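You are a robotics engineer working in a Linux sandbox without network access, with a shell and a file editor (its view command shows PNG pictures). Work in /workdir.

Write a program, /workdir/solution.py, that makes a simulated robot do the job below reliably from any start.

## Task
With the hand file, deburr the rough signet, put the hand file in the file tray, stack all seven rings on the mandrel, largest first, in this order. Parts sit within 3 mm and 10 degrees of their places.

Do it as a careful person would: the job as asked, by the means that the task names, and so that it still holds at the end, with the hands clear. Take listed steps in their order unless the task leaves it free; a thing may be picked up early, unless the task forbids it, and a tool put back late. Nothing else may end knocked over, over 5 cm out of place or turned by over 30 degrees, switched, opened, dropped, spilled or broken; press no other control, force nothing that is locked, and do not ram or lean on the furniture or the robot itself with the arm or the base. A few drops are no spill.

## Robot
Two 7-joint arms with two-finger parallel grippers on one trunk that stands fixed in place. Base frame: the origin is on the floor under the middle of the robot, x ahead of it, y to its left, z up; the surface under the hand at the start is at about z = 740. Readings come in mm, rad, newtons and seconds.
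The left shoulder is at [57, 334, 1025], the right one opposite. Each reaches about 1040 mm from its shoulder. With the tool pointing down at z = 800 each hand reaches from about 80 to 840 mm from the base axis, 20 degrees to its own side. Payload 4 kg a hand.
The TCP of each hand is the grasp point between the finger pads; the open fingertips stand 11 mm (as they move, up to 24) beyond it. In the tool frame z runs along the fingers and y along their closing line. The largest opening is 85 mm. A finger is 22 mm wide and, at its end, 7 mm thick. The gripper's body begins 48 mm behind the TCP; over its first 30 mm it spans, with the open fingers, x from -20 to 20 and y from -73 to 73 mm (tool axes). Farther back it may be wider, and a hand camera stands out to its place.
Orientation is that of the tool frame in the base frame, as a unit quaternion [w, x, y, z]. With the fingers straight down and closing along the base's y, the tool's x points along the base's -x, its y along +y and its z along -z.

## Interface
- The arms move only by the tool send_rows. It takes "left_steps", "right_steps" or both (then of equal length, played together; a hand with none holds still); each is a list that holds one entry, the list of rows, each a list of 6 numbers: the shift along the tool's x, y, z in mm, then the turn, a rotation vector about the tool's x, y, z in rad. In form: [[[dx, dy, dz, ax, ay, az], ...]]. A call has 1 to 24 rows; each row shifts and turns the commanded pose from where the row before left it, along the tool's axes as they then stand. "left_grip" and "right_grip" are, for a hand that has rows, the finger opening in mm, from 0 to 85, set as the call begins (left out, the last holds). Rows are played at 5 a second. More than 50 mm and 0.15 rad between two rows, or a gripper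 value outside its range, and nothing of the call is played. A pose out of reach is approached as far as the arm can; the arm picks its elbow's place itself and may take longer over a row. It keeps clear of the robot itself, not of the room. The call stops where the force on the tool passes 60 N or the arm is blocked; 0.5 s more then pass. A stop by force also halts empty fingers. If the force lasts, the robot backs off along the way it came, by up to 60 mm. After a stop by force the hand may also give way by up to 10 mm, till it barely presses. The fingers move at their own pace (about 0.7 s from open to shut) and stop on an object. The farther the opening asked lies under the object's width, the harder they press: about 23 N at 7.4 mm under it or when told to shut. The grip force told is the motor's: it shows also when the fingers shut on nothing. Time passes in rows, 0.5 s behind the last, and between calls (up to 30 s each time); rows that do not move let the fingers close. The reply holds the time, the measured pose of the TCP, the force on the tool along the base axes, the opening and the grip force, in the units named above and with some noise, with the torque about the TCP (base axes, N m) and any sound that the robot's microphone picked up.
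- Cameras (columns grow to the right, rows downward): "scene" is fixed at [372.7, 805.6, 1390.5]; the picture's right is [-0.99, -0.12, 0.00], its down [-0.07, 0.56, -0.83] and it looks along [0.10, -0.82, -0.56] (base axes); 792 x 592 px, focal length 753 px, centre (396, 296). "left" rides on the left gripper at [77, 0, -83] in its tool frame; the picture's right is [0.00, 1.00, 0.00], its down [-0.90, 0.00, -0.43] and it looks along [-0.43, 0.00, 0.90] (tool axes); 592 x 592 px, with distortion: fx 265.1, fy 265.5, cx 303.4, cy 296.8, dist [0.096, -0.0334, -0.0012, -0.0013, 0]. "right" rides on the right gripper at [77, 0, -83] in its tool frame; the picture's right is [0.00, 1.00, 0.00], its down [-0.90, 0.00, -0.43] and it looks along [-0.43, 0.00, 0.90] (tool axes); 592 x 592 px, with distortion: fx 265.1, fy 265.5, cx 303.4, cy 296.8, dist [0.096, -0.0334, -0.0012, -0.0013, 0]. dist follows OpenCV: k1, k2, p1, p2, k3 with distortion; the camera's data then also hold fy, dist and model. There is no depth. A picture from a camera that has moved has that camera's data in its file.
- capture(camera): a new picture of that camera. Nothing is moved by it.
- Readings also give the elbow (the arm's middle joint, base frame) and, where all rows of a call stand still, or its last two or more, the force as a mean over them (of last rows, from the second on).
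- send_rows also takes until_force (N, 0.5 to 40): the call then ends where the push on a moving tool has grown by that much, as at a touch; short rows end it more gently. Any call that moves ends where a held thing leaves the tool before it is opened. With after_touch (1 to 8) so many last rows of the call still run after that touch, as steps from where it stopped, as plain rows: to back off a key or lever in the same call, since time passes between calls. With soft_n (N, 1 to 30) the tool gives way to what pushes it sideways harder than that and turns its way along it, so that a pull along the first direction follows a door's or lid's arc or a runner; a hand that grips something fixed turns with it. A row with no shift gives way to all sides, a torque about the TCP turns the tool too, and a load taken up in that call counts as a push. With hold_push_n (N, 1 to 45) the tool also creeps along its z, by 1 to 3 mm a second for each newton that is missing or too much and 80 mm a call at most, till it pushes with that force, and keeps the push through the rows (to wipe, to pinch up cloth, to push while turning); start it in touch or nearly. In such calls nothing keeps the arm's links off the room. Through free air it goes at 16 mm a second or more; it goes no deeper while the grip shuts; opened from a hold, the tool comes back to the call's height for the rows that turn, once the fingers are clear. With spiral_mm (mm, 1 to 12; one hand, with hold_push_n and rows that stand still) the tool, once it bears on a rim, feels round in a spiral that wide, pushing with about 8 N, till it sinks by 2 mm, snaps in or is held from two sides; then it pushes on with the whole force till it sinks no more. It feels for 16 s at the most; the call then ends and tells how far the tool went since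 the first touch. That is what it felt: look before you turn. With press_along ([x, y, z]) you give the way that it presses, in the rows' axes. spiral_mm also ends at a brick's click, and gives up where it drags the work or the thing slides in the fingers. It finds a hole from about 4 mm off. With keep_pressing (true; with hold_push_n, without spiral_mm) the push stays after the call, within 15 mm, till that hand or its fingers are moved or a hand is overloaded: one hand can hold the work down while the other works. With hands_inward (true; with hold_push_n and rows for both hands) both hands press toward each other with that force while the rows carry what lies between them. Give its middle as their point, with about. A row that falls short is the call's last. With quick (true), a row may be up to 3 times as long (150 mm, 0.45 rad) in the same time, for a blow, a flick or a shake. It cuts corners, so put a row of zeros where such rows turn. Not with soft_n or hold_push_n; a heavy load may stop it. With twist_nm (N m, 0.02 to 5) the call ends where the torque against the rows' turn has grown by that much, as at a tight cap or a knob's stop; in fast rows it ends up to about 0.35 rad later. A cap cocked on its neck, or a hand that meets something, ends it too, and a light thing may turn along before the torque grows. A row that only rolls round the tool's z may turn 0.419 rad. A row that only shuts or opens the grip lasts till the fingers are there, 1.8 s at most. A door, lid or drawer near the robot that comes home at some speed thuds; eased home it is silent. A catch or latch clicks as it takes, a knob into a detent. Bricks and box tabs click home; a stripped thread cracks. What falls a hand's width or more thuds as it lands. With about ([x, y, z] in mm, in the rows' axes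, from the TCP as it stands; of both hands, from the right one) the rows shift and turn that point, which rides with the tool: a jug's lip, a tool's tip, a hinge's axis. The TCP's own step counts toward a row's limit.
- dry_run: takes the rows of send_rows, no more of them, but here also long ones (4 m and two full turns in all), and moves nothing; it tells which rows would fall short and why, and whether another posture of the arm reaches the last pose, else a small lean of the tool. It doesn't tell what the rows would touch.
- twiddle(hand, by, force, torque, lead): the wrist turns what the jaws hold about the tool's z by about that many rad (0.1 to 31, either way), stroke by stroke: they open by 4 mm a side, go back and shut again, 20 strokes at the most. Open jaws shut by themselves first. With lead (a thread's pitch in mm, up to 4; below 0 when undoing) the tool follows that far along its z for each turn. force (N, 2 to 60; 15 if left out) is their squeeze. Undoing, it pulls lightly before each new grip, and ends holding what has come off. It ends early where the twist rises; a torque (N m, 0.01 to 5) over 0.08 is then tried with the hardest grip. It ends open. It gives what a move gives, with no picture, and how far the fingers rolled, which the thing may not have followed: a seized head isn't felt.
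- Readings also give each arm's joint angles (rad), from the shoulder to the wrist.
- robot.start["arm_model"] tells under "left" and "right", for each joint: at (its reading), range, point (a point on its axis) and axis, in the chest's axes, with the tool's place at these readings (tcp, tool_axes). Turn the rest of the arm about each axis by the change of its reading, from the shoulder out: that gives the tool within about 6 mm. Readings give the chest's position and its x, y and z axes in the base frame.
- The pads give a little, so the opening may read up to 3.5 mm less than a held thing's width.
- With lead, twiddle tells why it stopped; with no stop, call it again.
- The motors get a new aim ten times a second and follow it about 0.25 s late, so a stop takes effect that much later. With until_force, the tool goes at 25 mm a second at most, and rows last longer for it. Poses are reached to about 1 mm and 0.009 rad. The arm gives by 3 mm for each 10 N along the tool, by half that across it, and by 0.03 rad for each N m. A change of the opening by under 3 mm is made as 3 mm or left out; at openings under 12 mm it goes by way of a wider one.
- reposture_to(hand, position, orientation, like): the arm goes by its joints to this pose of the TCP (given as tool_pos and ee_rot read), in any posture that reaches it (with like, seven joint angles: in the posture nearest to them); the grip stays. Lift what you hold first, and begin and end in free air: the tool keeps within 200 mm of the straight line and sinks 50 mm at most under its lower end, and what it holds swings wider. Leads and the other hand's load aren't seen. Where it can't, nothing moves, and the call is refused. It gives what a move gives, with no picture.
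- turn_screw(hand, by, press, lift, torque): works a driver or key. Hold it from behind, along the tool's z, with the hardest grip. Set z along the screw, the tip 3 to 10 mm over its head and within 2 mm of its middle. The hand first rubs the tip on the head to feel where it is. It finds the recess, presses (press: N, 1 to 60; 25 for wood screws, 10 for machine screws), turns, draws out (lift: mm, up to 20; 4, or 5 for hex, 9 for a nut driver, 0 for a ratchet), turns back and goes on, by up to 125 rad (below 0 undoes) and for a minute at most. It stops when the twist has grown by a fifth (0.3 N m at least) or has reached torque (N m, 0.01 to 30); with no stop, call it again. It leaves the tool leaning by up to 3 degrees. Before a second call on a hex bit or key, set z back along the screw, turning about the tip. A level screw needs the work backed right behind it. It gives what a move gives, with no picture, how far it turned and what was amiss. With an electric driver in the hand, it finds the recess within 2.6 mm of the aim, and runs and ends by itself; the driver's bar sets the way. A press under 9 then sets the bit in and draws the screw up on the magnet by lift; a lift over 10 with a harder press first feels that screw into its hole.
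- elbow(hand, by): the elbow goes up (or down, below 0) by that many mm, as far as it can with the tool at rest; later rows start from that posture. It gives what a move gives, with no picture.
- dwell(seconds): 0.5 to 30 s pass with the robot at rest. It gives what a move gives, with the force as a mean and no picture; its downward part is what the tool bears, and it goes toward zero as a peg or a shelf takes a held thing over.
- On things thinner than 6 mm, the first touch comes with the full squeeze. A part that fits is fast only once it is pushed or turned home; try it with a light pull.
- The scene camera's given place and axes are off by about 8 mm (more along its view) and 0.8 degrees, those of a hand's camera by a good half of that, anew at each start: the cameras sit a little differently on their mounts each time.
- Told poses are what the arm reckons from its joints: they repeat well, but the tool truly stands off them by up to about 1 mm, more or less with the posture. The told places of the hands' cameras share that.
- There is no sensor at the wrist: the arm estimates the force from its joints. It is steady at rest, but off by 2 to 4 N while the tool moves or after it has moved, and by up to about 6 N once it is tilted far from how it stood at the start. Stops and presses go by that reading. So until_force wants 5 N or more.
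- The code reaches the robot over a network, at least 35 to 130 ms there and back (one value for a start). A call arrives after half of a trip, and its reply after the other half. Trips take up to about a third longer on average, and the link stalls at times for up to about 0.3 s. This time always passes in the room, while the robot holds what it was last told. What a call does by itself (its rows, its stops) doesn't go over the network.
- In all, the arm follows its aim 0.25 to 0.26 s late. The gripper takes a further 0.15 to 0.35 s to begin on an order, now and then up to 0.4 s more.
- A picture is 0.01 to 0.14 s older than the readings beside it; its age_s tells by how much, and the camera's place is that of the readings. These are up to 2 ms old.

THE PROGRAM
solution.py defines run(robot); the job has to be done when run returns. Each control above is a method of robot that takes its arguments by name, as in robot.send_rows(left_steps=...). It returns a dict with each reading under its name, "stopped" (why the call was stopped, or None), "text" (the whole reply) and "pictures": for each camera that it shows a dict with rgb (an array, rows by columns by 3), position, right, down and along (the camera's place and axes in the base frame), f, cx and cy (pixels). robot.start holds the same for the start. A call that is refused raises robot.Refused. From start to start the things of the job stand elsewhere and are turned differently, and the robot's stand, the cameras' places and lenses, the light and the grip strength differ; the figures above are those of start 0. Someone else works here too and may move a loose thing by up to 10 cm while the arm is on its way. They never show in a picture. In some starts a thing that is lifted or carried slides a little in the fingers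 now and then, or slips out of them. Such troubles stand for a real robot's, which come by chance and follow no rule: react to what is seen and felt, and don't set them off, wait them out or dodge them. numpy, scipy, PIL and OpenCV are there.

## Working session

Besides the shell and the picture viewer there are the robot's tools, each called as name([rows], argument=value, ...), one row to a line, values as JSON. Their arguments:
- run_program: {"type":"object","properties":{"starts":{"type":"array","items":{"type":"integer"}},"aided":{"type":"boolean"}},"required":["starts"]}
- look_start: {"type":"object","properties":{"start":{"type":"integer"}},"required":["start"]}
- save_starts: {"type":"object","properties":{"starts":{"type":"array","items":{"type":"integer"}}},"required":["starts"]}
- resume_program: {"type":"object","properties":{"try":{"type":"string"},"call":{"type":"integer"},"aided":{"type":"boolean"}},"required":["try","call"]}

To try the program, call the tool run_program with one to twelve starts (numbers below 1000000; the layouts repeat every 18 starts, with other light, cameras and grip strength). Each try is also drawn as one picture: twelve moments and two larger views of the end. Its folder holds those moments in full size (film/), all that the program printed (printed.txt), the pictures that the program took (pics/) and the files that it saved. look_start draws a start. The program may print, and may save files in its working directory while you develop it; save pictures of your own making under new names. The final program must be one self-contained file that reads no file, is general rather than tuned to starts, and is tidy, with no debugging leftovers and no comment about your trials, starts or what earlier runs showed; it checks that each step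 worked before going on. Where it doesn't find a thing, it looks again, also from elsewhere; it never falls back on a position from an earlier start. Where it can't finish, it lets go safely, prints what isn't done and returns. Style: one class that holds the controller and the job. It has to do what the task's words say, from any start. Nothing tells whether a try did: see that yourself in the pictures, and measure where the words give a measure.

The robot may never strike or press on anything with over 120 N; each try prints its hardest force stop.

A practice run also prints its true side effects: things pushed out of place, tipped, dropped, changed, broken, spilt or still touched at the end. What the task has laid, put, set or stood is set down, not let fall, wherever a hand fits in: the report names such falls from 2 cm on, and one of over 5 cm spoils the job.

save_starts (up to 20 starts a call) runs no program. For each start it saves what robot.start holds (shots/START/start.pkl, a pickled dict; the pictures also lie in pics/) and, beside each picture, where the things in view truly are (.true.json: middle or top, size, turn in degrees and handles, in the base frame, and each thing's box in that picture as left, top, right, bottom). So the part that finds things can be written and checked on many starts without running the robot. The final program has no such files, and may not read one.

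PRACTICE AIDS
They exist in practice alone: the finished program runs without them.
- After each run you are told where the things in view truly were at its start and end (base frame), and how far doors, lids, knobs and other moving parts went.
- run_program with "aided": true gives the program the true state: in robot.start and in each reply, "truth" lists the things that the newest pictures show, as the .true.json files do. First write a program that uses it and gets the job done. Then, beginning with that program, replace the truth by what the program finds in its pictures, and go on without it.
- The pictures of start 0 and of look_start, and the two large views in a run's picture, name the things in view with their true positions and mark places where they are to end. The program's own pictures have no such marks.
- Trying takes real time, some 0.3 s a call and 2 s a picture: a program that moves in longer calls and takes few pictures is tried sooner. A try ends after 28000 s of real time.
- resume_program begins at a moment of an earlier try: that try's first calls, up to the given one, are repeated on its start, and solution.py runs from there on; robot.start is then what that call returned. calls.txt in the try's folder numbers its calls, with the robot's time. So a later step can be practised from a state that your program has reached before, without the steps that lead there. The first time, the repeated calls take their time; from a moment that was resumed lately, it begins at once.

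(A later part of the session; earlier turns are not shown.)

View /tmp/a.png

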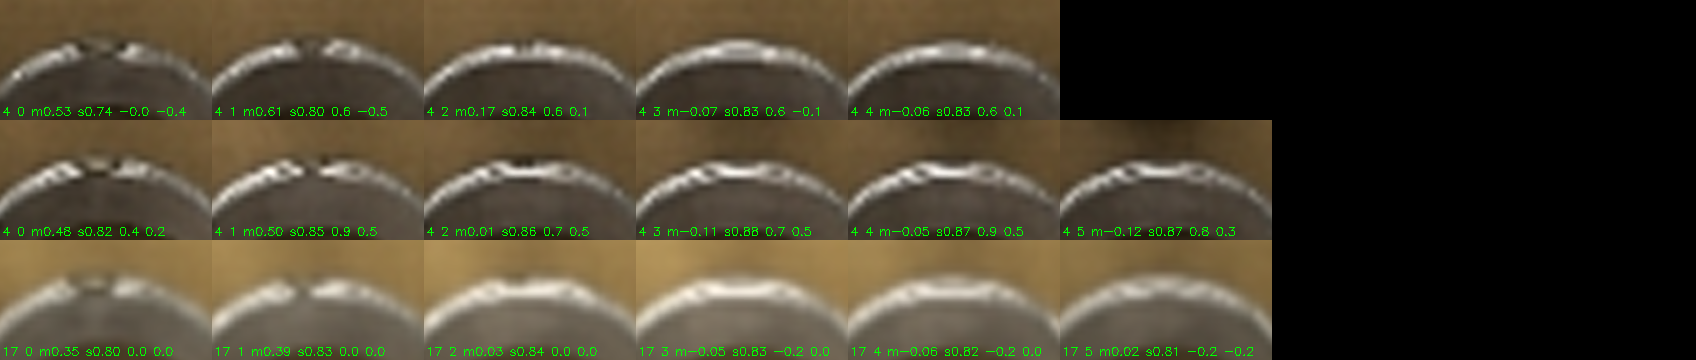

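```bash
cd /workdir && wc -l dev/*.py && cat dev/mk.sh && cat dev/p1_geo.py
```

```text
    63 dev/base.py
    10 dev/burrs.py
    95 dev/cal.py
    18 dev/cam.py
    13 dev/data.py
     9 dev/dbg.py
    21 dev/e1.py
    64 dev/e10.py
    20 dev/e11.py
    31 dev/e12.py
    30 dev/e13.py
    40 dev/e14.py
    19 dev/e15.py
    18 dev/e16.py
    19 dev/e17.py
    20 dev/e2.py
    38 dev/e3.py
    29 dev/e4.py
    24 dev/e5.py
    38 dev/e6.py
    14 dev/e7.py
    25 dev/e8.py
    37 dev/e9.py
    13 dev/hands.py
    13 dev/mont.py
    13 dev/off.py
   179 dev/p1_geo.py
   368 dev/p2_vis.py
   737 dev/p3_ctl.py
    42 dev/plan_test.py
    25 dev/rd.py
    12 dev/x1.py
    33 dev/x2.py
  2130 total
cd /workdir/dev; cat p1_geo.py p2_vis.py dbg.py p3_ctl.py $1 > ../solution.py; python -m pyflakes ../solution.py 2>/dev/null; python -m py_compile ../solution.py
"""Deburr the signet, put the hand file in its tray and stack the seven rings on the mandrel.

Lengths are in mm, angles in degrees. A hand's pose is [x, y, z, heading, lean]: the fingers close
along a level line, the camera stands out toward the heading, and the fingers point that way by the
lean. Everything on the table is located in the hand cameras' pictures.
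"""
import itertools
from types import SimpleNamespace

import cv2
import numpy as np
from scipy.ndimage import map_coordinates, maximum_filter1d
from scipy.optimize import least_squares, linear_sum_assignment, minimize
from scipy.spatial.transform import Rotation

SIDE = {"left": 1, "right": -1}
OTHER = {"left": "right", "right": "left"}
UP = np.array([0.0, 0.0, 1.0])
STILL = [0.0] * 6

# The robot, in tool axes where they are points.
CAMERA = np.array([77.0, 0.0, -83.0])
FINGER_CORNER = np.array([-11.0, 0.0, 24.0])
SHOULDER = np.array([57.0, 334.0, 1025.0])
WRIST = np.array([0.0, 0.0, -312.0])
FINGERS_IN_PICTURE = np.array([
    [0, 455], [100, 425], [130, 385], [185, 335], [240, 335], [240, 400], [225, 490], [375, 490],
    [365, 400], [365, 335], [425, 335], [480, 385], [500, 425], [592, 455], [592, 592], [0, 592]])

# The things of the job.
TABLE = 740.0
AREA_MIDDLE, AREA_HALF = np.array([590.0, 0.0]), np.array([300.0, 450.0])
RIM_RADII = (12.5, 11.77, 11.15, 10.33, 9.7, 8.84, 8.17)
SIGNET, SIGNET_FACE, SIGNET_FACE_HALF = 2, 11.1, 8.0
SIGNET_SEAT_YAW = -90.0
RING_HEIGHT, RING_HALF_WALL = 10.5, 0.85
BASE_RADIUS, BASE_TOP, FIRST_SEAT, SEAT_PITCH, MANDREL_TIP = 35.0, 748.0, 762.0, 14.0, 865.5
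BLOCK_HALF, BLOCK_TOP = np.array([35.0, 45.0]), 754.0
TRAY_HALF, TRAY_TOP, TRAY_FLOOR = np.array([127.0, 37.0]), 754.0, 744.0
CARD_SLANT, CARD_TOP = 0.58, 1005.0
FILE_HALF, HANDLE_HALF, HANDLE_MIDDLE = np.array([101.5, 8.5]), np.array([43.7, 8.5]), -57.8
BLADE_HALF_WIDTH, FILE_STEPS = 6.0, ((-103.5, 1), (-3.7, 1), (101.5, -1))


class Setback(Exception):
    """A step that did not work."""


# ---------------------------------------------------------------- geometry

def toward(angle):
    return np.array([np.cos(np.radians(angle)), np.sin(np.radians(angle))])


def turned(points, angle):
    c, s = toward(angle)
    return np.asarray(points, float) @ np.array([[c, s], [-s, c]])


def wrapped(angle, middle=0.0):
    return (angle - middle + 180.0) % 360.0 - 180.0 + middle


def at_height(points, z):
    points = np.asarray(points, float)
    return np.concatenate([points, np.broadcast_to(z, points.shape[:-1])[..., None]], axis=-1)


def tool_axes(heading, lean):
    ahead, (c, s) = np.append(toward(heading), 0.0), toward(lean)
    x, z = ahead * c + UP * s, ahead * s - UP * c
    return np.column_stack([x, np.cross(z, x), z])


def pose_with(tool_point, place, heading, lean):
    """The pose that brings a point of the tool to a place."""
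    return np.r_[place - tool_axes(heading, lean) @ tool_point, heading, lean]


def grasp_pose(middle, floor, heading, lean, behind=None):
    """The pose that has a low thing on this floor between the lowest parts of the finger pads."""
    behind = behind or (3.5 if lean > 10 else 11.0)
    return pose_with(FINGER_CORNER, np.append(middle - behind * toward(heading), floor + 1.8), heading, lean)


def in_tool(pose, place):
    return (place - pose[:3]) @ tool_axes(*pose[3:])


def shifted(pose, xy=(0.0, 0.0), z=0.0):
    return pose + np.r_[xy, z, 0.0, 0.0]


def solid(middle, top, half=(0.0, 0.0), yaw=0.0, radius=0.0, floor=TABLE):
    """A thing that stands on the table, with a rounded rectangle as its footprint."""
    return SimpleNamespace(middle=np.array(middle, float), floor=floor, top=top, half=np.array(half, float),
                           yaw=yaw, radius=radius)


def footprint_distance(thing, points):
    beyond = np.abs(turned(points - thing.middle, -thing.yaw)) - thing.half
    return np.linalg.norm(np.maximum(beyond, 0.0), axis=-1) - thing.radius


def hand_places(pose, opening):
    """Points on the surface of the fingers, the gripper, its camera and the wrist."""
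    inner, points = opening / 2, []
    for z, thickness in ((24, 7), (18, 7), (12, 7.5), (6, 8), (0, 10), (-6, 14), (-14, 20)):
        points += [(x, s * (inner + y), z) for x in (-11, -5.5, 0, 5.5, 11) for y in (0, thickness)
                   for s in (-1, 1)]
    for z, half, thick in ((-26, inner + 27, 12), (-37, inner + 31, 11), (-37, inner + 15, 20),
                           (-58, inner / 2 + 48, 12), (-58, 42, 20), (-80, 66, 12), (-80, 42, 22), (-95, 62, 22)):
        points += [(x, y, z) for x in (-thick, 0, thick) for y in np.linspace(-half, half, 9)]
    points += [(x, y, z) for x in (-62, -45) for y in (-25, 0, 25) for z in (-75, -95, -115)]
    points += [(x, y, z) for x, z in ((65, -89), (89, -77), (101, -102)) for y in (-15, 0, 15)]
    points += [(90, y, -150) for y in (-45, 0, 45)]
    points += [(*(46 * toward(a)), z) for a in range(0, 360, 30) for z in range(-95, -360, -25)]
    return pose[:3] + np.array(points, float) @ tool_axes(*pose[3:]).T


def seat_height(size):
    return FIRST_SEAT + SEAT_PITCH * size


def ring_width(size):
    return 2 * (RIM_RADII[size] + RING_HALF_WALL) - 0.5 * (size == SIGNET)


def lying_file(middle, floor, yaw):
    return solid(middle, floor + 2 * FILE_HALF[1], FILE_HALF, wrapped(yaw), floor=floor)


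def file_places(middle, yaw, pitch=0.0):
    """Points on the underside of the hand file."""
    axes, points = tool_axes(yaw, pitch), []
    for first, last, half_width, depth in ((-101.5, -14, 8.5, 8.5), (-14, -3, 6, 6), (-3, 101.5, 6, 1)):
        points += [(x, y, depth) for x in np.linspace(first, last, 12) for y in (-half_width, half_width)]
    return middle + np.array(points) @ axes.T


# ---------------------------------------------------------------- outlines, as points and their normals

def circle_outline(radius, count=48):
    normals = toward((np.arange(count) + 0.5) * 360.0 / count - 180.0).T
    return radius * normals, normals


def box_outline(half):
    points, normals = [], []
    for axis, sign in itertools.product((0, 1), (-1, 1)):
        normal, along = sign * np.eye(2)[axis], np.eye(2)[1 - axis]
        for t in np.linspace(-1, 1, 3 + int(half[1 - axis] / 4)) * (half[1 - axis] - 4):
            points.append(normal * half[axis] + along * t)
            normals.append(normal)
    return np.array(points), np.array(normals)


def file_outline():
    """The long sides of the file's handle and blade."""
    sides = [(x, FILE_HALF[1]) for x in range(-88, -33, 6)] + [(x, BLADE_HALF_WIDTH) for x in range(18, 92, 6)]
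    return (np.array([(x, sign * y) for x, y in sides for sign in (-1, 1)]),
            np.array([(0.0, sign) for _ in sides for sign in (-1, 1)]))


def rim_outline(size):
    """The middle line of a ring's upper rim; the signet has its flat face toward +x."""
    points, normals = circle_outline(RIM_RADII[size])
    if size != SIGNET:
        return points, normals
    corner = np.degrees(np.arctan2(SIGNET_FACE_HALF, SIGNET_FACE))
    flank = corner + np.degrees(np.arccos(RIM_RADII[size] / np.hypot(SIGNET_FACE, SIGNET_FACE_HALF)))
    rays = normals.copy()
    for i, angle in enumerate(np.degrees(np.arctan2(rays[:, 1], rays[:, 0]))):
        if abs(angle) < flank:
            on_face = abs(angle) < corner
            normals[i] = toward(0.0 if on_face else np.copysign(flank, angle))
            points[i] = rays[i] * (SIGNET_FACE if on_face else RIM_RADII[size]) / (rays[i] @ normals[i])
    return points, normals
```

```bash
cd /workdir && cat dev/p2_vis.py
```

```text
# ---------------------------------------------------------------- pictures

def make_view(picture, offset=0.0):
    u, _, vt = np.linalg.svd(np.array([picture["right"], picture["down"], picture["along"]], float).T)
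    rgb = np.ascontiguousarray(picture["rgb"])
    free = cv2.fillPoly(np.ones(rgb.shape[:2], np.uint8), [FINGERS_IN_PICTURE], 0)
    lens = np.array([[picture["f"], 0, picture["cx"]], [0, picture["fy"], picture["cy"]], [0, 0, 1]], float)
    place = np.array(picture["position"], float) + offset
    return SimpleNamespace(rgb=rgb, free=free, lens=lens, dist=np.array(picture["dist"], float),
                           told_place=place, told_axes=u @ vt, place=place, axes=u @ vt, wood=np.zeros(3))


def remount(view, mount):
    """Corrects a view by its camera's mounting error: a shift, and a turn as the shift it makes 200 mm away."""
    view.place = view.told_place + view.told_axes @ mount[:3]
    view.axes = view.told_axes @ Rotation.from_rotvec(mount[3:] / 200.0).as_matrix()


def project(view, points):
    q = (points - view.place) @ view.axes
    depth = np.maximum(q[..., 2], 1e-3)
    x, y = q[..., 0] / depth, q[..., 1] / depth
    k1, k2, p1, p2 = view.dist[:4]
    r2 = x * x + y * y
    gain = np.where(r2 < 3, 1 + k1 * r2 + k2 * r2 * r2, 10.0)
    u = x * gain + 2 * p1 * x * y + p2 * (r2 + 2 * x * x)
    v = y * gain + p1 * (r2 + 2 * y * y) + 2 * p2 * x * y
    return np.stack([view.lens[0, 0] * u + view.lens[0, 2], view.lens[1, 1] * v + view.lens[1, 2]], axis=-1)


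def on_plane(view, pixels, z):
    flat = cv2.undistortPointsIter(pixels.reshape(-1, 1, 2), view.lens, view.dist, None, None, (3, 20, 1e-6))
    rays = at_height(flat.reshape(-1, 2), 1.0) @ view.axes.T
    return view.place + rays * ((z - view.place[2]) / rays[:, 2:])


def grid(middle, half, step):
    """Table coordinates of a map whose rows run along x and whose columns run along y."""
    half = np.broadcast_to(half, 2)
    xs, ys = (middle[i] - half[i] + step * np.arange(int(2 * half[i] / step) + 1) for i in (0, 1))
    return np.stack(np.meshgrid(xs, ys, indexing="ij"), axis=-1)


def tones(view, points):
    """Log colours at a 2-D array of points, against the table's wood; NaN where the view is of no use."""
    pixels = project(view, points).astype(np.float32)
    u, v = pixels[..., 0], pixels[..., 1]
    colour = np.log(cv2.remap(view.rgb, u, v, cv2.INTER_CUBIC) + np.float32(6)) - view.wood
    offset = points - view.place
    steep = np.hypot(offset[..., 0], offset[..., 1]) < -1.2 * offset[..., 2]
    colour[~steep | (cv2.remap(view.free, u, v, cv2.INTER_NEAREST) == 0)] = np.nan
    return colour.astype(np.float32)


def mosaic(views, points):
    """The median over the views of the tones at these points."""
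    stack = np.sort([tones(view, points) for view in views], axis=0)
    count = np.isfinite(stack).sum(axis=0, keepdims=True)
    low, high = (np.take_along_axis(stack, np.maximum(i, 0), axis=0)[0] for i in ((count - 1) // 2, count // 2))
    return (low + high) / 2


def lightness(colour):
    return colour.mean(axis=-1)


def redness(colour):
    return colour[..., 0] - colour[..., 1]


def greyness(colour):
    return colour[..., 2] - colour[..., 0]


def blurred(image, sigma):
    return cv2.GaussianBlur(image, (0, 0), sigma)


def blobs(mask, points, least_width):
    """The rectangles round a map's patches, each as a solid with its long side first."""
    kernel = cv2.getStructuringElement(cv2.MORPH_ELLIPSE, (least_width, least_width))
    count, labels = cv2.connectedComponents(cv2.morphologyEx(mask.astype(np.uint8), cv2.MORPH_OPEN, kernel))
    found = []
    for patch in range(1, count):
        middle, size, yaw = cv2.minAreaRect(points[labels == patch].astype(np.float32))
        found.append(solid(middle, TABLE, np.sort(size)[::-1] / 2, yaw + 90 * (size[1] > size[0])))
    return found


# ---------------------------------------------------------------- calibration on the table's grain

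def grain_map(view, points):
    colour = tones(view, at_height(points, TABLE))
    seen = np.isfinite(colour[..., 0])
    colour[~seen] = np.median(colour[seen], axis=0)
    grain = blurred(lightness(colour), 1.0) - blurred(lightness(colour), 6.0)
    wood = seen & (greyness(colour) < -0.17) & (np.abs(redness(colour) - 0.18) < 0.2) & (np.abs(grain) < 0.15)
    return grain, cv2.erode(wood.astype(np.uint8), np.ones((31, 31), np.uint8), borderValue=0)


def grain_matches(first, second, search, half=12):
    """Map positions of the same bits of grain in two grain maps."""
    reach = half + search
    common = np.pad((first[1] & second[1])[reach:-reach - 1, reach:-reach - 1], (reach, reach + 1))
    corners = cv2.goodFeaturesToTrack(first[0], 30, 0.05, 14, mask=common, blockSize=15)
    matches = []
    for col, row in [] if corners is None else corners[:, 0].astype(int):
        fit = cv2.matchTemplate(second[0][row - reach:row + reach + 1, col - reach:col + reach + 1],
                                first[0][row - half:row + half + 1, col - half:col + half + 1],
                                cv2.TM_CCOEFF_NORMED)
        i, j = np.unravel_index(fit.argmax(), fit.shape)
        if fit[i, j] < 0.75 or min(i, j) == 0 or max(i, j) == 2 * search:
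            continue
        q = fit[i - 1:i + 2, j - 1:j + 2]
        slope = np.array([q[2, 1] - q[0, 1], q[1, 2] - q[1, 0]]) / 2
        mixed = (q[2, 2] + q[0, 0] - q[0, 2] - q[2, 0]) / 4
        curve = np.array([[q[2, 1] + q[0, 1] - 2 * q[1, 1], mixed], [mixed, q[1, 2] + q[1, 0] - 2 * q[1, 1]]])
        if np.linalg.eigvalsh(curve)[1] < -0.01:
            peak = np.array([row + i, col + j]) - search - np.linalg.solve(curve, slope)
            matches.append([(row, col), peak])
    return np.array(matches, float)


def calibrate(views):
    """The mounting error that makes one camera's views agree on the table, and how many matches bear it out."""
    points, mount, pairs = grid(AREA_MIDDLE, AREA_HALF, 1.0), np.zeros(6), []

    def misfit(trial):
        for view in views:
            remount(view, trial)
        return np.concatenate([(on_plane(a, in_a, TABLE) - on_plane(b, in_b, TABLE))[:, :2].ravel()
                               for a, b, in_a, in_b in pairs])

    for search in (24, 8, 3):
        maps, pairs = [grain_map(view, points) for view in views], []
        for i, j in itertools.combinations(range(len(views)), 2):
            matches = grain_matches(maps[i], maps[j], search)
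            if len(matches):
                spots = at_height(matches + points[0, 0], TABLE)
                pairs.append((views[i], views[j], project(views[i], spots[:, 0]), project(views[j], spots[:, 1])))
        if not pairs:
            return mount, 0
        for scale in (3.0, 1.0, 0.4):
            mount = least_squares(misfit, mount, loss="cauchy", f_scale=scale).x
        agreeing = int((np.abs(misfit(mount)) < 1.0).sum()) // 2
    return mount, agreeing


# ---------------------------------------------------------------- finding the things

def outline_map(image, step, outline, contrast):
    """For each place of a map, the mean contrast of an outline laid there. `contrast` gets a function
    that gives the map's values at some distance outside the outline."""
    points, normals = outline
    margin = int(np.abs(points).max() / step) + 12
    padded = cv2.copyMakeBorder(image, *[margin] * 4, cv2.BORDER_REPLICATE)
    centre = margin + (np.array(image.shape) - 1) / 2

    def values(point):
        return cv2.getRectSubPix(padded, image.shape[::-1], tuple((centre + point / step)[::-1]))

    return sum(contrast(lambda out: values(p + out * n)) for p, n in zip(points, normals)) / len(points)


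def fit_edges(views, thing, outline, inside, reach=5.0):
    """Moves a solid onto its silhouettes in the views; `inside` maps tones to a value that is higher on the
    thing than round it. Returns the share of its outline that was met."""
    met = 0.0
    for span in (reach, 2.0):
        points, normals = (turned(part, thing.yaw) for part in outline)
        steps, rows, gaps, looked = np.arange(-span, span + 0.1, 0.25), [], [], 0
        for view in views:
            faces_camera = ((view.place[:2] - thing.middle - points) * normals).sum(axis=1) > 0
            lines = thing.middle + points[:, None] + steps[:, None] * normals[:, None]
            profile = inside(tones(view, at_height(lines, np.where(faces_camera, thing.floor, thing.top)[:, None])))
            fall = profile[:, :-4] - profile[:, 4:]
            for point, normal, line in zip(points, normals, fall):
                if np.isfinite(line).all():
                    looked += 1
                    weight = np.maximum(line - 0.6 * line.max(), 0.0) * (np.abs(steps[2:-2] - steps[2 + line.argmax()]) < 1.3)
                    if line.max() > 0.06 and 0 < line.argmax() < len(line) - 1:
                        rows.append([*normal, (point[0] * normal[1] - point[1] * normal[0]) / 50.0, 1.0])
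                        gaps.append(weight @ steps[2:-2] / weight.sum())
        if len(rows) < 12:
            return 0.0
        rows, gaps = np.array(rows), np.array(gaps)
        fit = least_squares(lambda x: np.r_[rows @ x - gaps, x * [0.1, 0.1, 0.2, 2.0]], np.zeros(4), loss="cauchy",
                            f_scale=span / 6)
        thing.middle = thing.middle + fit.x[:2]
        thing.yaw += np.degrees(fit.x[2] / 50.0)
        met = (np.abs(fit.fun[:-4]) < 0.8).sum() / looked
    return met


def darkness(colour):
    return -np.exp(lightness(colour))


def dimness(colour):
    """How much darker than at their outer end these lines of tones are, up to a limit."""
    return np.minimum(lightness(colour[:, -1:]) - lightness(colour), 0.3)


def peaks(score, points, least, apart, most):
    """The cells of a map's highest separate peaks, the highest first."""
    found = []
    while score.max() > least and len(found) < most:
        found.append(np.unravel_index(score.argmax(), score.shape))
        score = np.where(np.linalg.norm(points - points[found[-1]], axis=-1) < apart, -np.inf, score)
    return found


def find_mandrel(views, colour, points):
    """The mandrel, by its round black base."""
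    dark = (lightness(colour) < -0.6) & (greyness(colour) > 0.28)
    wood = (greyness(colour) < 0.25) & ~dark
    outline = circle_outline(BASE_RADIUS)
    score = outline_map(dark.astype(np.float32) - wood, 1.0, outline, lambda at: (at(-5) - at(6)) / 2)
    bases = [solid(points[cell], BASE_TOP, radius=BASE_RADIUS) for cell in peaks(score, points, 0.5, 30, 3)]
    shares = [fit_edges(views, base, outline, darkness) for base in bases]
    return bases[np.argmax(shares)] if max(shares, default=0.0) > 0.4 else None


def find_block(views, mandrel):
    """The bench block near the mandrel, by the edges of its top."""
    points = grid(mandrel.middle, 190.0, 1.0)
    light = blurred(np.nan_to_num(lightness(mosaic(views, at_height(points, BLOCK_TOP)))), 0.7)
    score = outline_map(light, 1.0, box_outline(BLOCK_HALF),
                        lambda at: np.clip(at(-1.5) - at(1.5), -0.1, 0.1) - np.minimum(np.abs(at(-3) - at(-6)), 0.1))
    return solid(points.reshape(-1, 2)[score.argmax()], BLOCK_TOP, BLOCK_HALF) if score.max() > 0.02 else None


def find_tray(views, colour, points):
    """The file tray, by its dark red wood."""
    mask = (redness(colour) > -0.06) & (lightness(colour) < -0.35)
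    image, outline, yaws = blurred(mask.astype(np.float32), 2.5)[::3, ::3], box_outline(TRAY_HALF), range(0, 180, 3)
    scores = np.array([outline_map(image, 3.0, [turned(part[::2], yaw) for part in outline], lambda at: at(-10) - at(6))
                       for yaw in yaws])
    turn, row, col = np.unravel_index(scores.argmax(), scores.shape)
    tray = solid(points[3 * row, 3 * col], TRAY_TOP, TRAY_HALF, yaws[turn])
    return tray if scores.max() > 0.5 and fit_edges(views, tray, outline, dimness, reach=8.0) > 0.3 else None


def file_tone(colour):
    return np.maximum(redness(colour), greyness(colour)) * np.clip((lightness(colour) + 2.0) / 0.8, 0.0, 1.0)


def fit_file(views, file, reach=7.0):
    """The file that lies near this one, by the outline of its orange handle and grey blade, and how well it fits."""
    axis = solid(file.middle, file.floor + FILE_HALF[1], yaw=file.yaw, floor=file.floor + FILE_HALF[1])
    share = fit_edges(views, axis, file_outline(), file_tone, reach)
    slides, score = np.arange(-15.0, 15.1, 0.25), 0.0
    for place, rise in FILE_STEPS:
        lines = axis.middle + (place + slides + np.array([[-1.2], [1.2]]))[..., None] * toward(axis.yaw)
        before, after = file_tone(mosaic(views, at_height(lines, axis.top)))
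        score = score + np.nan_to_num(np.tanh(rise * (after - before) / 0.3))
    return lying_file(axis.middle + slides[score.argmax()] * toward(axis.yaw), file.floor, axis.yaw), share


def find_file(views, colour, points, floor_at):
    """The hand file; its yaw points along the blade."""
    fits = [fit_file(views, lying_file(blob.middle - HANDLE_MIDDLE * toward(yaw), float(floor_at(blob.middle)), yaw))
            for blob in blobs((redness(colour) > 0.22) & (greyness(colour) < -0.3) & (lightness(colour) > -1.5), points, 7)
            if (np.abs(blob.half - HANDLE_HALF) < [14, 7]).all() for yaw in (blob.yaw, blob.yaw + 180)]
    file, share = max(fits, key=lambda fit: fit[1], default=(None, 0.0))
    return file if share > 0.35 else None


def find_card(colour, points, mandrel):
    """The foot of the instruction card behind the mandrel, as the line x = offset + slope * y."""
    pale = (greyness(colour) > 0.25) & (lightness(colour) > -0.3) & (redness(colour) > -0.35)
    pale = cv2.morphologyEx(pale.astype(np.uint8), cv2.MORPH_OPEN, np.ones((17, 31), np.uint8)) > 0
    pale &= (points[..., 0] > mandrel.middle[0] + 50) & (np.abs(points[..., 1] - mandrel.middle[1]) < 250)
    columns = np.flatnonzero(pale.any(axis=0))
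    if len(columns) < 100:
        return np.array([mandrel.middle[0] + 100.0, 0.0])
    x, y = points[pale.argmax(axis=0)[columns], columns].T
    return least_squares(lambda q: q[0] + q[1] * y - x, [np.percentile(x, 30), 0.0], loss="cauchy", f_scale=4.0).x


def find_others(colour, points, known, card):
    """Tins, cases and the like: no part of the job, but in its way."""
    foreign = (greyness(colour) > 0.3) | (greyness(colour) < -0.2)
    for thing in known:
        foreign &= footprint_distance(thing, points) > 5
    score = outline_map(foreign.astype(np.float32), 1.0, circle_outline(20.0, 24), lambda at: at(0) - at(22))
    score[points[..., 0] > card[0] + card[1] * points[..., 1] - 25] = 0.0
    return [solid(points[cell], TABLE + 30, radius=34.0) for cell in peaks(score, points, 0.6, 40, 6)]


def ring_at(size, middle, floor, yaw=0.0, score=1.0):
    ring = solid(middle, floor + RING_HEIGHT, yaw=yaw, radius=RIM_RADII[size] + RING_HALF_WALL, floor=float(floor))
    ring.size, ring.score = size, score
    return ring


def rim_image(views, points, step):
    """The mean over the views of the fine detail in blue, in which the silver rims are bright lines."""
    total, count = 0.0, 0.0
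    for view in views:
        blue = tones(view, points)[..., 2]
        seen = np.isfinite(blue)
        blue[~seen] = 0.0
        level = blurred(blue, 5.0 / step) / np.maximum(blurred(seen.astype(np.float32), 5.0 / step), 1e-3)
        total, count = total + seen * np.clip(blue - level, -0.6, 0.6), count + seen
    return (total / np.maximum(count, 1.0)).astype(np.float32)


def ridge(at):
    return np.tanh((at(0.0) - np.maximum(at(-1.6), at(1.6))) / 0.15)


def fit_rims(views, middle, floor, sizes, reach):
    """For each of these sizes, the ring that best explains the views near a place, with its score."""
    step = 0.25
    points = grid(middle, reach + 17.0, step)
    image = rim_image(views, at_height(points, floor + RING_HEIGHT), step)

    def score(outline, places, yaw):
        line, normals = (turned(part, yaw) for part in outline)
        cells = (places[..., None, :] + line - points[0, 0]) / step
        return ridge(lambda out: map_coordinates(image, np.moveaxis(cells + out * normals / step, -1, 0), order=1,
                                                 mode="nearest")).mean(axis=-1)

    rings, places = [], grid(middle, reach, 0.7).reshape(-1, 2)
    for size in sizes:
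        outline, turns = rim_outline(size), size == SIGNET
        yaws = np.arange(0.0, 360.0, 12.0) if turns else [0.0]
        coarse = np.array([score(outline, places, yaw) for yaw in yaws])
        i, j = np.unravel_index(coarse.argmax(), coarse.shape)
        first = np.r_[places[j], yaws[i] / 10]
        fit = minimize(lambda x: -score(outline, x[:2], 10 * x[2] * turns), first, method="Nelder-Mead",
                       options=dict(initial_simplex=np.vstack([first, first + 0.4 * np.eye(3)]), xatol=0.01))
        rings.append(ring_at(size, fit.x[:2], floor, wrapped(10 * fit.x[2]) * turns, -fit.fun))
    return rings


def ring_candidates(views, points, floors, step):
    """Places of a map where a thin bright circle shows, the clearest first."""
    image = rim_image(views, at_height(points, floors + RING_HEIGHT), step)
    score = np.max([outline_map(image, step, circle_outline(radius, 24), ridge) for radius in RIM_RADII], axis=0)
    return [(points[cell], floors[cell]) for cell in peaks(score, points, 0.15, 14, 12)]



def fit_held_ring(view, size, middle, top, yaw):
    """The middle of a ring between the fingers, by the outer edge of its bright rim, and how clearly it shows."""
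    step, reach = 0.2, 5.0
    points = grid(middle, reach + 17.0, step)
    image = blurred(np.nan_to_num(tones(view, at_height(points, top))[..., 2]), 1.0)
    line, normals = (turned(part, yaw) for part in rim_outline(size))
    places = grid(middle, reach, step).reshape(-1, 2)
    cells = (places[:, None] + line - points[0, 0]) / step
    inner, rim, outer = (map_coordinates(image, np.moveaxis(cells + out * normals / step, -1, 0), order=1)
                         for out in (-1.4, 0.0, 1.4))
    score = (np.tanh((rim - outer) / 0.5) + 0.5 * np.tanh((rim - inner) / 0.5)).mean(axis=1) / 1.5
    return places[score.argmax()], score.max()


def burr_mark(view, signet):
    """How much the burr darkens the signet's bright rim at its back, against the rim on either side."""
    angles = np.arange(-26.0, 27.0, 2.0)
    radii = RIM_RADII[SIGNET] + np.arange(-2.0, 2.1, 0.25)
    points = signet.middle + toward(signet.yaw + 180 + angles).T[:, None] * radii[:, None]
    rim = np.sort(tones(view, at_height(points, signet.top))[..., 2], axis=1)[:, -5:].mean(axis=1)
    middle = np.convolve(rim[np.abs(angles) < 11], np.ones(3) / 3, "valid")
    return (np.median(rim[angles < -11]) + np.median(rim[angles > 11])) / 2 - middle.min()
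```

```bash
cd /workdir && sed -n 1,380p dev/p3_ctl.py
```

```text
class Jeweller:
    """The two-armed controller and the job."""

    CLEAR_HEIGHT = 925.0
    RING_LEAN, HOLD_LEAN = 33.0, 55.0
    PLAY, FILE_PRESSURE, STROKE = 9.0, 5.0, (15.0, 45.0)
    PARK = np.array([380.0, 450.0, 1080.0, -120.0, 0.0])
    PARK_POSTURE = (-0.8, 0.2, -0.6, 1.65, 0.1, 1.4, 2.3)
    SURVEY = ((370, 240, 1020, -180, 0), (560, 240, 1020, -180, 0), (560, 40, 1000, -180, 0),
              (370, 40, 1000, -180, 0), (450, 150, 1100, -90, 0), (450, -20, 1040, -90, 33),
              (600, 130, 1040, -90, 33), (690, 200, 1020, 0, 0), (690, 0, 1020, 0, 0))

    def __init__(self, robot):
        self.robot = robot
        self.reading = robot.start
        self.mount = {hand: np.zeros(6) for hand in SIDE}
        self.wood = {hand: np.zeros(3) for hand in SIDE}
        self.offset = {hand: np.zeros(3) for hand in SIDE}
        self.mandrel = self.block = self.tray = self.file = self.card = None
        self.rings, self.others = {}, []
        self.load = {hand: None for hand in SIDE}
        self.stacked = 0
        self.deburred = False

    # ------------------------------------------------------------ moving

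    def frame(self, hand):
        w, x, y, z = self.reading[hand + "_ee_rot"]
        return self.reading[hand + "_tool_pos"] + self.offset[hand], Rotation.from_quat([x, y, z, w]).as_matrix()

    def pose(self, hand):
        place, axes = self.frame(hand)
        heading = np.degrees(np.arctan2(axes[0, 1], -axes[1, 1]))
        return np.r_[place, wrapped(heading, -40.0 * SIDE[hand]), np.degrees(np.arctan2(axes[2, 0], -axes[2, 2]))]

    def width(self, hand):
        return self.reading[hand + "_grip_width"]

    def force(self, hand):
        return np.array(self.reading[hand + "_contact_force"], float)

    def rows(self, hand, poses, step=45.0, turn=8.0):
        """Rows that lead from where the hand is through these poses."""
        (place, axes), last, rows = self.frame(hand), self.pose(hand), []
        for pose in poses:
            change = pose - last
            count = int(max(np.linalg.norm(change[:3]) / step, np.linalg.norm(change[3:]) / turn) + 0.999) or 1
            for k in range(1, count + 1):
                now = last + change * k / count
                new_axes = tool_axes(*now[3:])
                row = np.r_[axes.T @ (now[:3] - place), Rotation.from_matrix(axes.T @ new_axes).as_rotvec()]
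                rows.append(row.tolist())
                place, axes = now[:3], new_axes
            last = pose
        return rows

    def send(self, hand, rows, grip=None, **options):
        """Plays rows; returns why they were stopped, or None."""
        if grip is not None:
            options[hand + "_grip"] = float(grip)
        for first in range(0, len(rows), 24):
            self.reading = self.robot.send_rows(**{hand + "_steps": [rows[first:first + 24]]}, **options)
            if self.reading["stopped"]:
                break
        return self.reading["stopped"]

    def missed(self, hand, pose, by=3.0):
        error = self.pose(hand) - pose
        return np.linalg.norm(error[:3]) > by or np.abs(wrapped(error[3:])).max() > by

    def move(self, hand, *poses, grip=None):
        """Straight moves through free air."""
        for path in (poses, poses[-1:]):
            stop = self.send(hand, self.rows(hand, path) + [STILL], grip)
            if stop:
                raise Setback(f"the {hand} hand was stopped: {stop}")
            if not self.missed(hand, poses[-1]):
                return
        raise Setback(f"the {hand} hand fell short of its aim")

    def feel(self, hand, pose, step, force=6.0):
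        """A slow straight move that ends at a touch; returns whether there was one."""
        stop = self.send(hand, self.rows(hand, [pose], step), until_force=force)
        if stop and "left the tool" in stop:
            raise Setback(f"the {hand} hand lost what it held")
        return bool(stop)

    def grip(self, hand, opening):
        self.send(hand, [STILL], opening)
        return self.width(hand)

    def rise(self, hand, z=CLEAR_HEIGHT):
        pose = self.pose(hand)
        if pose[2] < z - 5:
            self.move(hand, np.r_[pose[:2], z, pose[3:]])

    def travel(self, hand, pose, grip=None):
        """Goes up, across over everything, and down to a pose."""
        self.rise(hand)
        start, above = self.pose(hand), np.r_[pose[:2], max(pose[2], self.CLEAR_HEIGHT), pose[3:]]
        stops = [above]
        if self.card is not None and min(self.card_gap(self.places(hand, start + (above - start) * t))
                                         for t in np.linspace(0.1, 0.9, 9)) < 30:
            near = min(start[0], above[0], self.mandrel.middle[0] - 100)
            stops = [np.r_[near, start[1:]], np.r_[near, above[1:]], above]
        for stop in stops:
            self.move(hand, stop, grip=grip)
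        if pose[2] < above[2]:
            self.move(hand, pose)

    def carry(self, hand, pose):
        """Takes a load to a pose, just high enough to clear what lies on the way."""
        start = self.pose(hand)
        count = int(max(np.linalg.norm(pose[:2] - start[:2]) / 30, np.abs(pose[3:] - start[3:]).max() / 7)) + 2
        path, heights = np.linspace(start, pose, count), []
        for stop in path:
            places = self.places(hand, stop)
            tops = [thing.top + 18 - places[footprint_distance(thing, places[:, :2]) < 22, 2].min(initial=np.inf)
                    for thing in self.obstacles()]
            heights.append(stop[2] + max(*tops, TABLE + 32 - places[:, 2].min()))
        path[:, 2] = maximum_filter1d(heights, 3)
        if min(self.card_gap(self.places(hand, stop)) for stop in path[1:-1].tolist() or [pose]) < 15:
            return self.travel(hand, pose)
        stops = [np.r_[start[:2], max(start[2], path[0, 2]), start[3:]]]
        for last, stop in zip(path, path[1:]):
            if stop[2] > last[2] + 25:
                stops.append(np.r_[last[:2], stop[2], last[3:]])
            stops.append(stop)
        self.move(hand, *stops, pose)

    def park(self, hand):
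        pose = self.PARK * [1, SIDE[hand], 1, SIDE[hand], 1]
        if self.missed(hand, pose, 10.0):
            self.travel(hand, pose)

    def straighten(self, hand):
        """Parks a hand with its arm in the posture that has room for all of the job's turns."""
        self.park(hand)
        if np.abs(np.array(self.reading[hand + "_joint angles"]) - self.PARK_POSTURE).max() > 1.2:
            self.reading = self.robot.reposture_to(hand=hand, position=self.reading[hand + "_tool_pos"],
                                                   orientation=self.reading[hand + "_ee_rot"],
                                                   like=list(self.PARK_POSTURE))

    # ------------------------------------------------------------ seeing

    def look(self, hand):
        view = make_view(self.robot.capture(camera=hand)["pictures"][hand], self.offset[hand])
        remount(view, self.mount[hand])
        view.wood = self.wood[hand]
        return view

    def tour(self, hand):
        """Pictures of the whole table from one hand."""
        self.park(OTHER[hand])
        views, side = [], SIDE[hand]
        for x, y, z, heading, lean in self.SURVEY:
            self.travel(hand, pose_with(CAMERA, np.array([x, side * y, z]), side * heading, lean), grip=85)
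            views.append(self.look(hand))
        return views

    def survey(self):
        """Looks at the table with both hands and finds everything anew."""
        views = {hand: self.tour(hand) for hand in SIDE}
        if self.mandrel is None:
            self.learn_cameras(views)
        self.map_table(views["left"] + views["right"])

    def learn_cameras(self, views):
        """Finds each camera's mounting error and colour cast, and brings the arms to agree on the mandrel."""
        points, middles = grid(AREA_MIDDLE, AREA_HALF, 1.0), {}
        for hand, own in views.items():
            self.mount[hand], agreeing = calibrate(own)
            if agreeing < 150:
                raise Setback(f"the {hand} camera's pictures do not agree with each other")
            self.wood[hand] = self.wood[hand] + np.nanmedian(mosaic(own, at_height(grid([560, 40], 130, 4), TABLE)),
                                                             axis=(0, 1))
            for view in own:
                view.wood = self.wood[hand]
            mandrel = find_mandrel(own, mosaic(own, at_height(points, BASE_TOP)), points)
            if mandrel is None:
                raise Setback("the mandrel was not found")
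            middles[hand] = mandrel.middle
            dbg('cal', hand, self.mount[hand], agreeing, mandrel.middle, self.wood[hand])
        if np.linalg.norm(middles["left"] - middles["right"]) > 8:
            raise Setback("the hands' cameras disagree about the mandrel")
        self.mandrel = solid((middles["left"] + middles["right"]) / 2, BASE_TOP, radius=BASE_RADIUS)
        for hand, own in views.items():
            self.offset[hand] = np.append(self.mandrel.middle - middles[hand], 0.0)
            for view in own:
                view.told_place = view.told_place + self.offset[hand]
                remount(view, self.mount[hand])

    def map_table(self, views):
        points = grid(AREA_MIDDLE, AREA_HALF, 1.0)
        colour = mosaic(views, at_height(points, BASE_TOP))
        self.block = self.block or find_block(views, self.mandrel)
        if self.block is None:
            raise Setback("the bench block was not found")
        self.card = find_card(colour, points, self.mandrel)
        self.tray = find_tray(views, colour, points)
        self.file = find_file(views, colour, points, self.floor_at)
        self.others = find_others(colour, points, [t for t in (self.mandrel, self.tray, self.file) if t], self.card)
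        self.map_rings(views)
        dbg('map', self.block.middle - self.mandrel.middle, self.card, self.tray and np.r_[self.tray.middle, self.tray.yaw], self.file and np.r_[self.file.middle, self.file.yaw], [o.middle for o in self.others])

    def map_rings(self, views):
        """Finds the rings that are not yet stacked, one of each size."""
        points, sizes = grid(AREA_MIDDLE, AREA_HALF, 0.7), range(self.stacked, len(RIM_RADII))
        fits = [fit_rims(views, place, floor, sizes, 2.0)
                for place, floor in ring_candidates(views, points, self.floor_at(points), 0.7)
                if footprint_distance(self.mandrel, place) > -15]
        scores = np.array([[ring.score for ring in row] for row in fits]).reshape(len(fits), len(sizes))
        chosen = [fits[i][j] for i, j in zip(*linear_sum_assignment(np.maximum(scores, 0.0) ** 2, maximize=True))]
        self.rings = {ring.size: ring for ring in chosen if ring.score > 0.45}
        dbg('rings', *[f'{k}:{r.score:.2f}@{r.middle[0]:.0f},{r.middle[1]:.0f}' for k, r in sorted(self.rings.items())])

    def floor_at(self, points):
        floor = np.full(points.shape[:-1], TABLE)
        for thing, top in ((self.block, BLOCK_TOP), (self.tray, TRAY_FLOOR)):
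            if thing:
                floor = np.where(footprint_distance(thing, points) <= 0, top, floor)
        return floor

    # ------------------------------------------------------------ planning

    def obstacles(self):
        shaft = [solid(self.mandrel.middle, top, radius=radius)
                 for top, radius in ((FIRST_SEAT, 17.0), (FIRST_SEAT + 45, 14.0), (MANDREL_TIP, 11.5))]
        things = [self.mandrel, *shaft, self.block, self.file, *self.rings.values(), *self.others]
        if self.tray:
            for across, sign in itertools.product(np.eye(2), (-1, 1)):
                middle = self.tray.middle + turned(sign * across * (TRAY_HALF - 3), self.tray.yaw)
                things.append(solid(middle, TRAY_TOP, np.where(across, 3.0, TRAY_HALF), self.tray.yaw))
        return [thing for thing in things if thing]

    def places(self, hand, pose):
        """Points of a hand and of what it holds, were it at this pose."""
        places = hand_places(pose, self.width(hand))
        if self.load[hand] is not None:
            places = np.vstack([places, pose[:3] + self.load[hand].outline @ tool_axes(*pose[3:]).T])
        return places

    def card_gap(self, places):
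        x, y, z = places.T
        ahead = self.card[0] + self.card[1] * y + CARD_SLANT * (np.minimum(z, CARD_TOP) - TABLE) - x
        return np.hypot(np.maximum(ahead, 0.0) / np.hypot(1.0, CARD_SLANT), np.maximum(z - CARD_TOP, 0.0)).min()

    def clearance(self, places, ignore=()):
        """The least distance from these points to anything on the table."""
        gaps = [np.hypot(np.maximum(footprint_distance(thing, places[:, :2]), 0.0),
                         np.maximum(places[:, 2] - thing.top, 0.0)).min()
                for thing in self.obstacles() if not any(thing is other for other in ignore)]
        return min(gaps + [max(self.card_gap(places) - 8.0, 0.0)])

    def crowding(self, places, thing, floor=TABLE):
        """How badly these points are hemmed in by all but this thing and its floor; infinite where they touch."""
        gap = self.clearance(places, [thing, self.block] if floor == BLOCK_TOP else [thing])
        return (4.0 / gap) ** 2 if gap > 1.5 else np.inf

    @staticmethod
    def strain(hand, *poses):
        """How awkward the worst of these poses is for an arm; infinite where one is out of reach."""
        worst = 0.0
        for pose in poses:
            wrist = pose[:3] + tool_axes(*pose[3:]) @ WRIST - SHOULDER * [1, SIDE[hand], 1]
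            distance = np.linalg.norm(wrist)
            roll = SIDE[hand] * (pose[3] - np.degrees(np.arctan2(wrist[1], wrist[0])))
            if not 290 < distance < 715 or abs(roll) > 155 or wrist[0] < 170:
                return np.inf
            worst = max(worst, ((distance - 500) / 190) ** 4 + ((roll + 60) / 100) ** 2)
        return worst

    def effort(self, hand, pose):
        """The strain of coming down to a pose from the height at which the hands travel."""
        return self.strain(hand, pose, np.r_[pose[:2], self.CLEAR_HEIGHT, pose[3:]])

    @staticmethod
    def own_heading(hand, heading):
        return wrapped(heading, -40.0 * SIDE[hand])

    @staticmethod
    def cheapest(plans):
        plan = min(plans, key=lambda plan: plan[0], default=None)
        return plan[1:] if plan and np.isfinite(plan[0]) else None

    def ring_grasps(self, ring, leans):
        """Ways to take a ring, as (cost, hand, pose)."""
        headings = ring.yaw + np.arange(0.0, 360.0, 90.0 if ring.size == SIGNET else 10.0)
        for heading, lean in itertools.product(headings, leans):
            places = hand_places(grasp_pose(ring.middle, ring.floor, heading, lean), ring_width(ring.size) + self.PLAY)
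            crowding = self.crowding(places, ring, ring.floor)
            for hand in SIDE:
                pose = grasp_pose(ring.middle, ring.floor, self.own_heading(hand, heading), lean)
                cost = crowding + self.effort(hand, pose)
                if np.isfinite(cost):
                    yield cost, hand, pose

    def free_spots(self):
        """Places on the table or the block with room for a ring, the roomiest first."""
        spots = [self.block.middle, *grid(self.block.middle + [20, 150], [40, 60], 20.0).reshape(-1, 2)]
        rooms = []
        for spot in spots:
            floor = float(self.floor_at(spot))
            room = self.clearance(np.append(spot, floor)[None], [self.block] if floor == BLOCK_TOP else [])
            if room > 32 and floor != TRAY_FLOOR:
                rooms.append((min(room, 60.0), spot, floor))
        return [(spot, floor) for _, spot, floor in sorted(rooms, key=lambda entry: -entry[0])]

    # ------------------------------------------------------------ taking and setting down

    def close_on(self, hand, pose, width):
        """Goes down the last bit to a grasp, shuts the fingers and checks what they hold by its width."""
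        self.move(hand, shifted(pose, z=18.0))
        if self.feel(hand, pose, 3.0):
            if self.pose(hand)[2] > pose[2] + 2.5:
                raise Setback("the fingers met something on their way down")
            self.move(hand, shifted(self.pose(hand), z=1.0))
        got = self.grip(hand, 0)
        dbg(' grip', got, got - width, self.reading[hand + '_grip_force'], self.pose(hand) - pose)
        if not -2.5 < got - width < 1.5:
            raise Setback(f"the fingers shut at {got:.1f} mm instead of {width:.1f} mm")

    def let_go(self, hand):
        self.grip(hand, self.load[hand].width + self.PLAY)
        self.load[hand] = None

    def set_down(self, hand, pose):
        """Carries the load to over a pose, lowers it until it rests, lets go and lifts the hand clear."""
        self.carry(hand, shifted(pose, z=16.0))
        touch = self.feel(hand, shifted(pose, z=5.0), 3.0) or self.feel(hand, shifted(pose, z=-9.0), 1.2)
        dbg(' set', touch, self.pose(hand) - pose, self.force(hand), self.width(hand))
        if not touch:
            raise Setback(f"what the {hand} hand holds found no rest")
        self.let_go(hand)
        self.move(hand, shifted(self.pose(hand), z=40.0))

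    # ------------------------------------------------------------ rings

    def pick_ring(self, ring, hand, pose):
        """Looks at a ring from close by and takes it; returns it as seen there."""
        self.travel(hand, shifted(pose, z=40.0), grip=ring_width(ring.size) + self.PLAY)
        view = self.look(hand)
        fits = fit_rims([view], ring.middle, ring.floor, range(self.stacked, len(RIM_RADII)), 5.0)
        seen = fits[ring.size - self.stacked]
        dbg(' seen', np.array([f.score for f in fits]), seen.middle - ring.middle, seen.yaw - ring.yaw, self.reading[hand + '_joint angles'])
        keep('pick', view=view, ring=ring, seen=seen, pose=self.pose(hand))
        turn = wrapped(seen.yaw - ring.yaw)
        if seen.score < max(0.35, max(fit.score for fit in fits) - 0.1) or abs(turn) > 15:
            raise Setback("a ring is no longer as it was seen")
        pose, width = grasp_pose(seen.middle, ring.floor, pose[3] + turn, pose[4]), ring_width(ring.size)
        self.close_on(hand, pose, width)
        pose = self.pose(hand)
        point = in_tool(pose, np.append(seen.middle, ring.floor)) * [1, 0, 1]
        seen.middle = (pose[:3] + tool_axes(*pose[3:]) @ point)[:2]
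        self.load[hand] = SimpleNamespace(size=ring.size, width=width, origin=pose, point=point, outline=point[None],
                                          turn=seen.yaw - pose[3], lean=pose[4])
        del self.rings[ring.size]
        return seen

    def put_ring(self, hand, middle, floor, heading):
        load = self.load[hand]
        self.set_down(hand, pose_with(load.point, np.append(middle, floor), heading, load.lean))
        self.rings[load.size] = ring_at(load.size, middle, floor, wrapped(heading + load.turn) * (load.size == SIGNET))

    def move_ring(self, ring, spots, yaw=None):
        """Moves a ring to the first of these spots that can be done, if possible turning it to a yaw."""
        grasps = list(self.ring_grasps(ring, (0.0, 12.0, 22.0, self.RING_LEAN)))
        for middle, floor in spots:
            plans = []
            for (cost, hand, pose), turn in itertools.product(grasps, (0, -60, 60, -120, 120)):
                heading = self.own_heading(hand, pose[3] + turn + (0.0 if yaw is None else yaw - ring.yaw))
                there = grasp_pose(middle, floor, heading, pose[4])
                cost += self.effort(hand, there) + (100.0 if turn and yaw is not None else 0.0)
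                if np.isfinite(cost):
                    cost += self.crowding(hand_places(there, ring_width(ring.size) + self.PLAY), ring, floor)
                plans.append((cost, hand, pose, heading))
            plan = self.cheapest(plans)
            if plan:
                hand, pose, heading = plan
```

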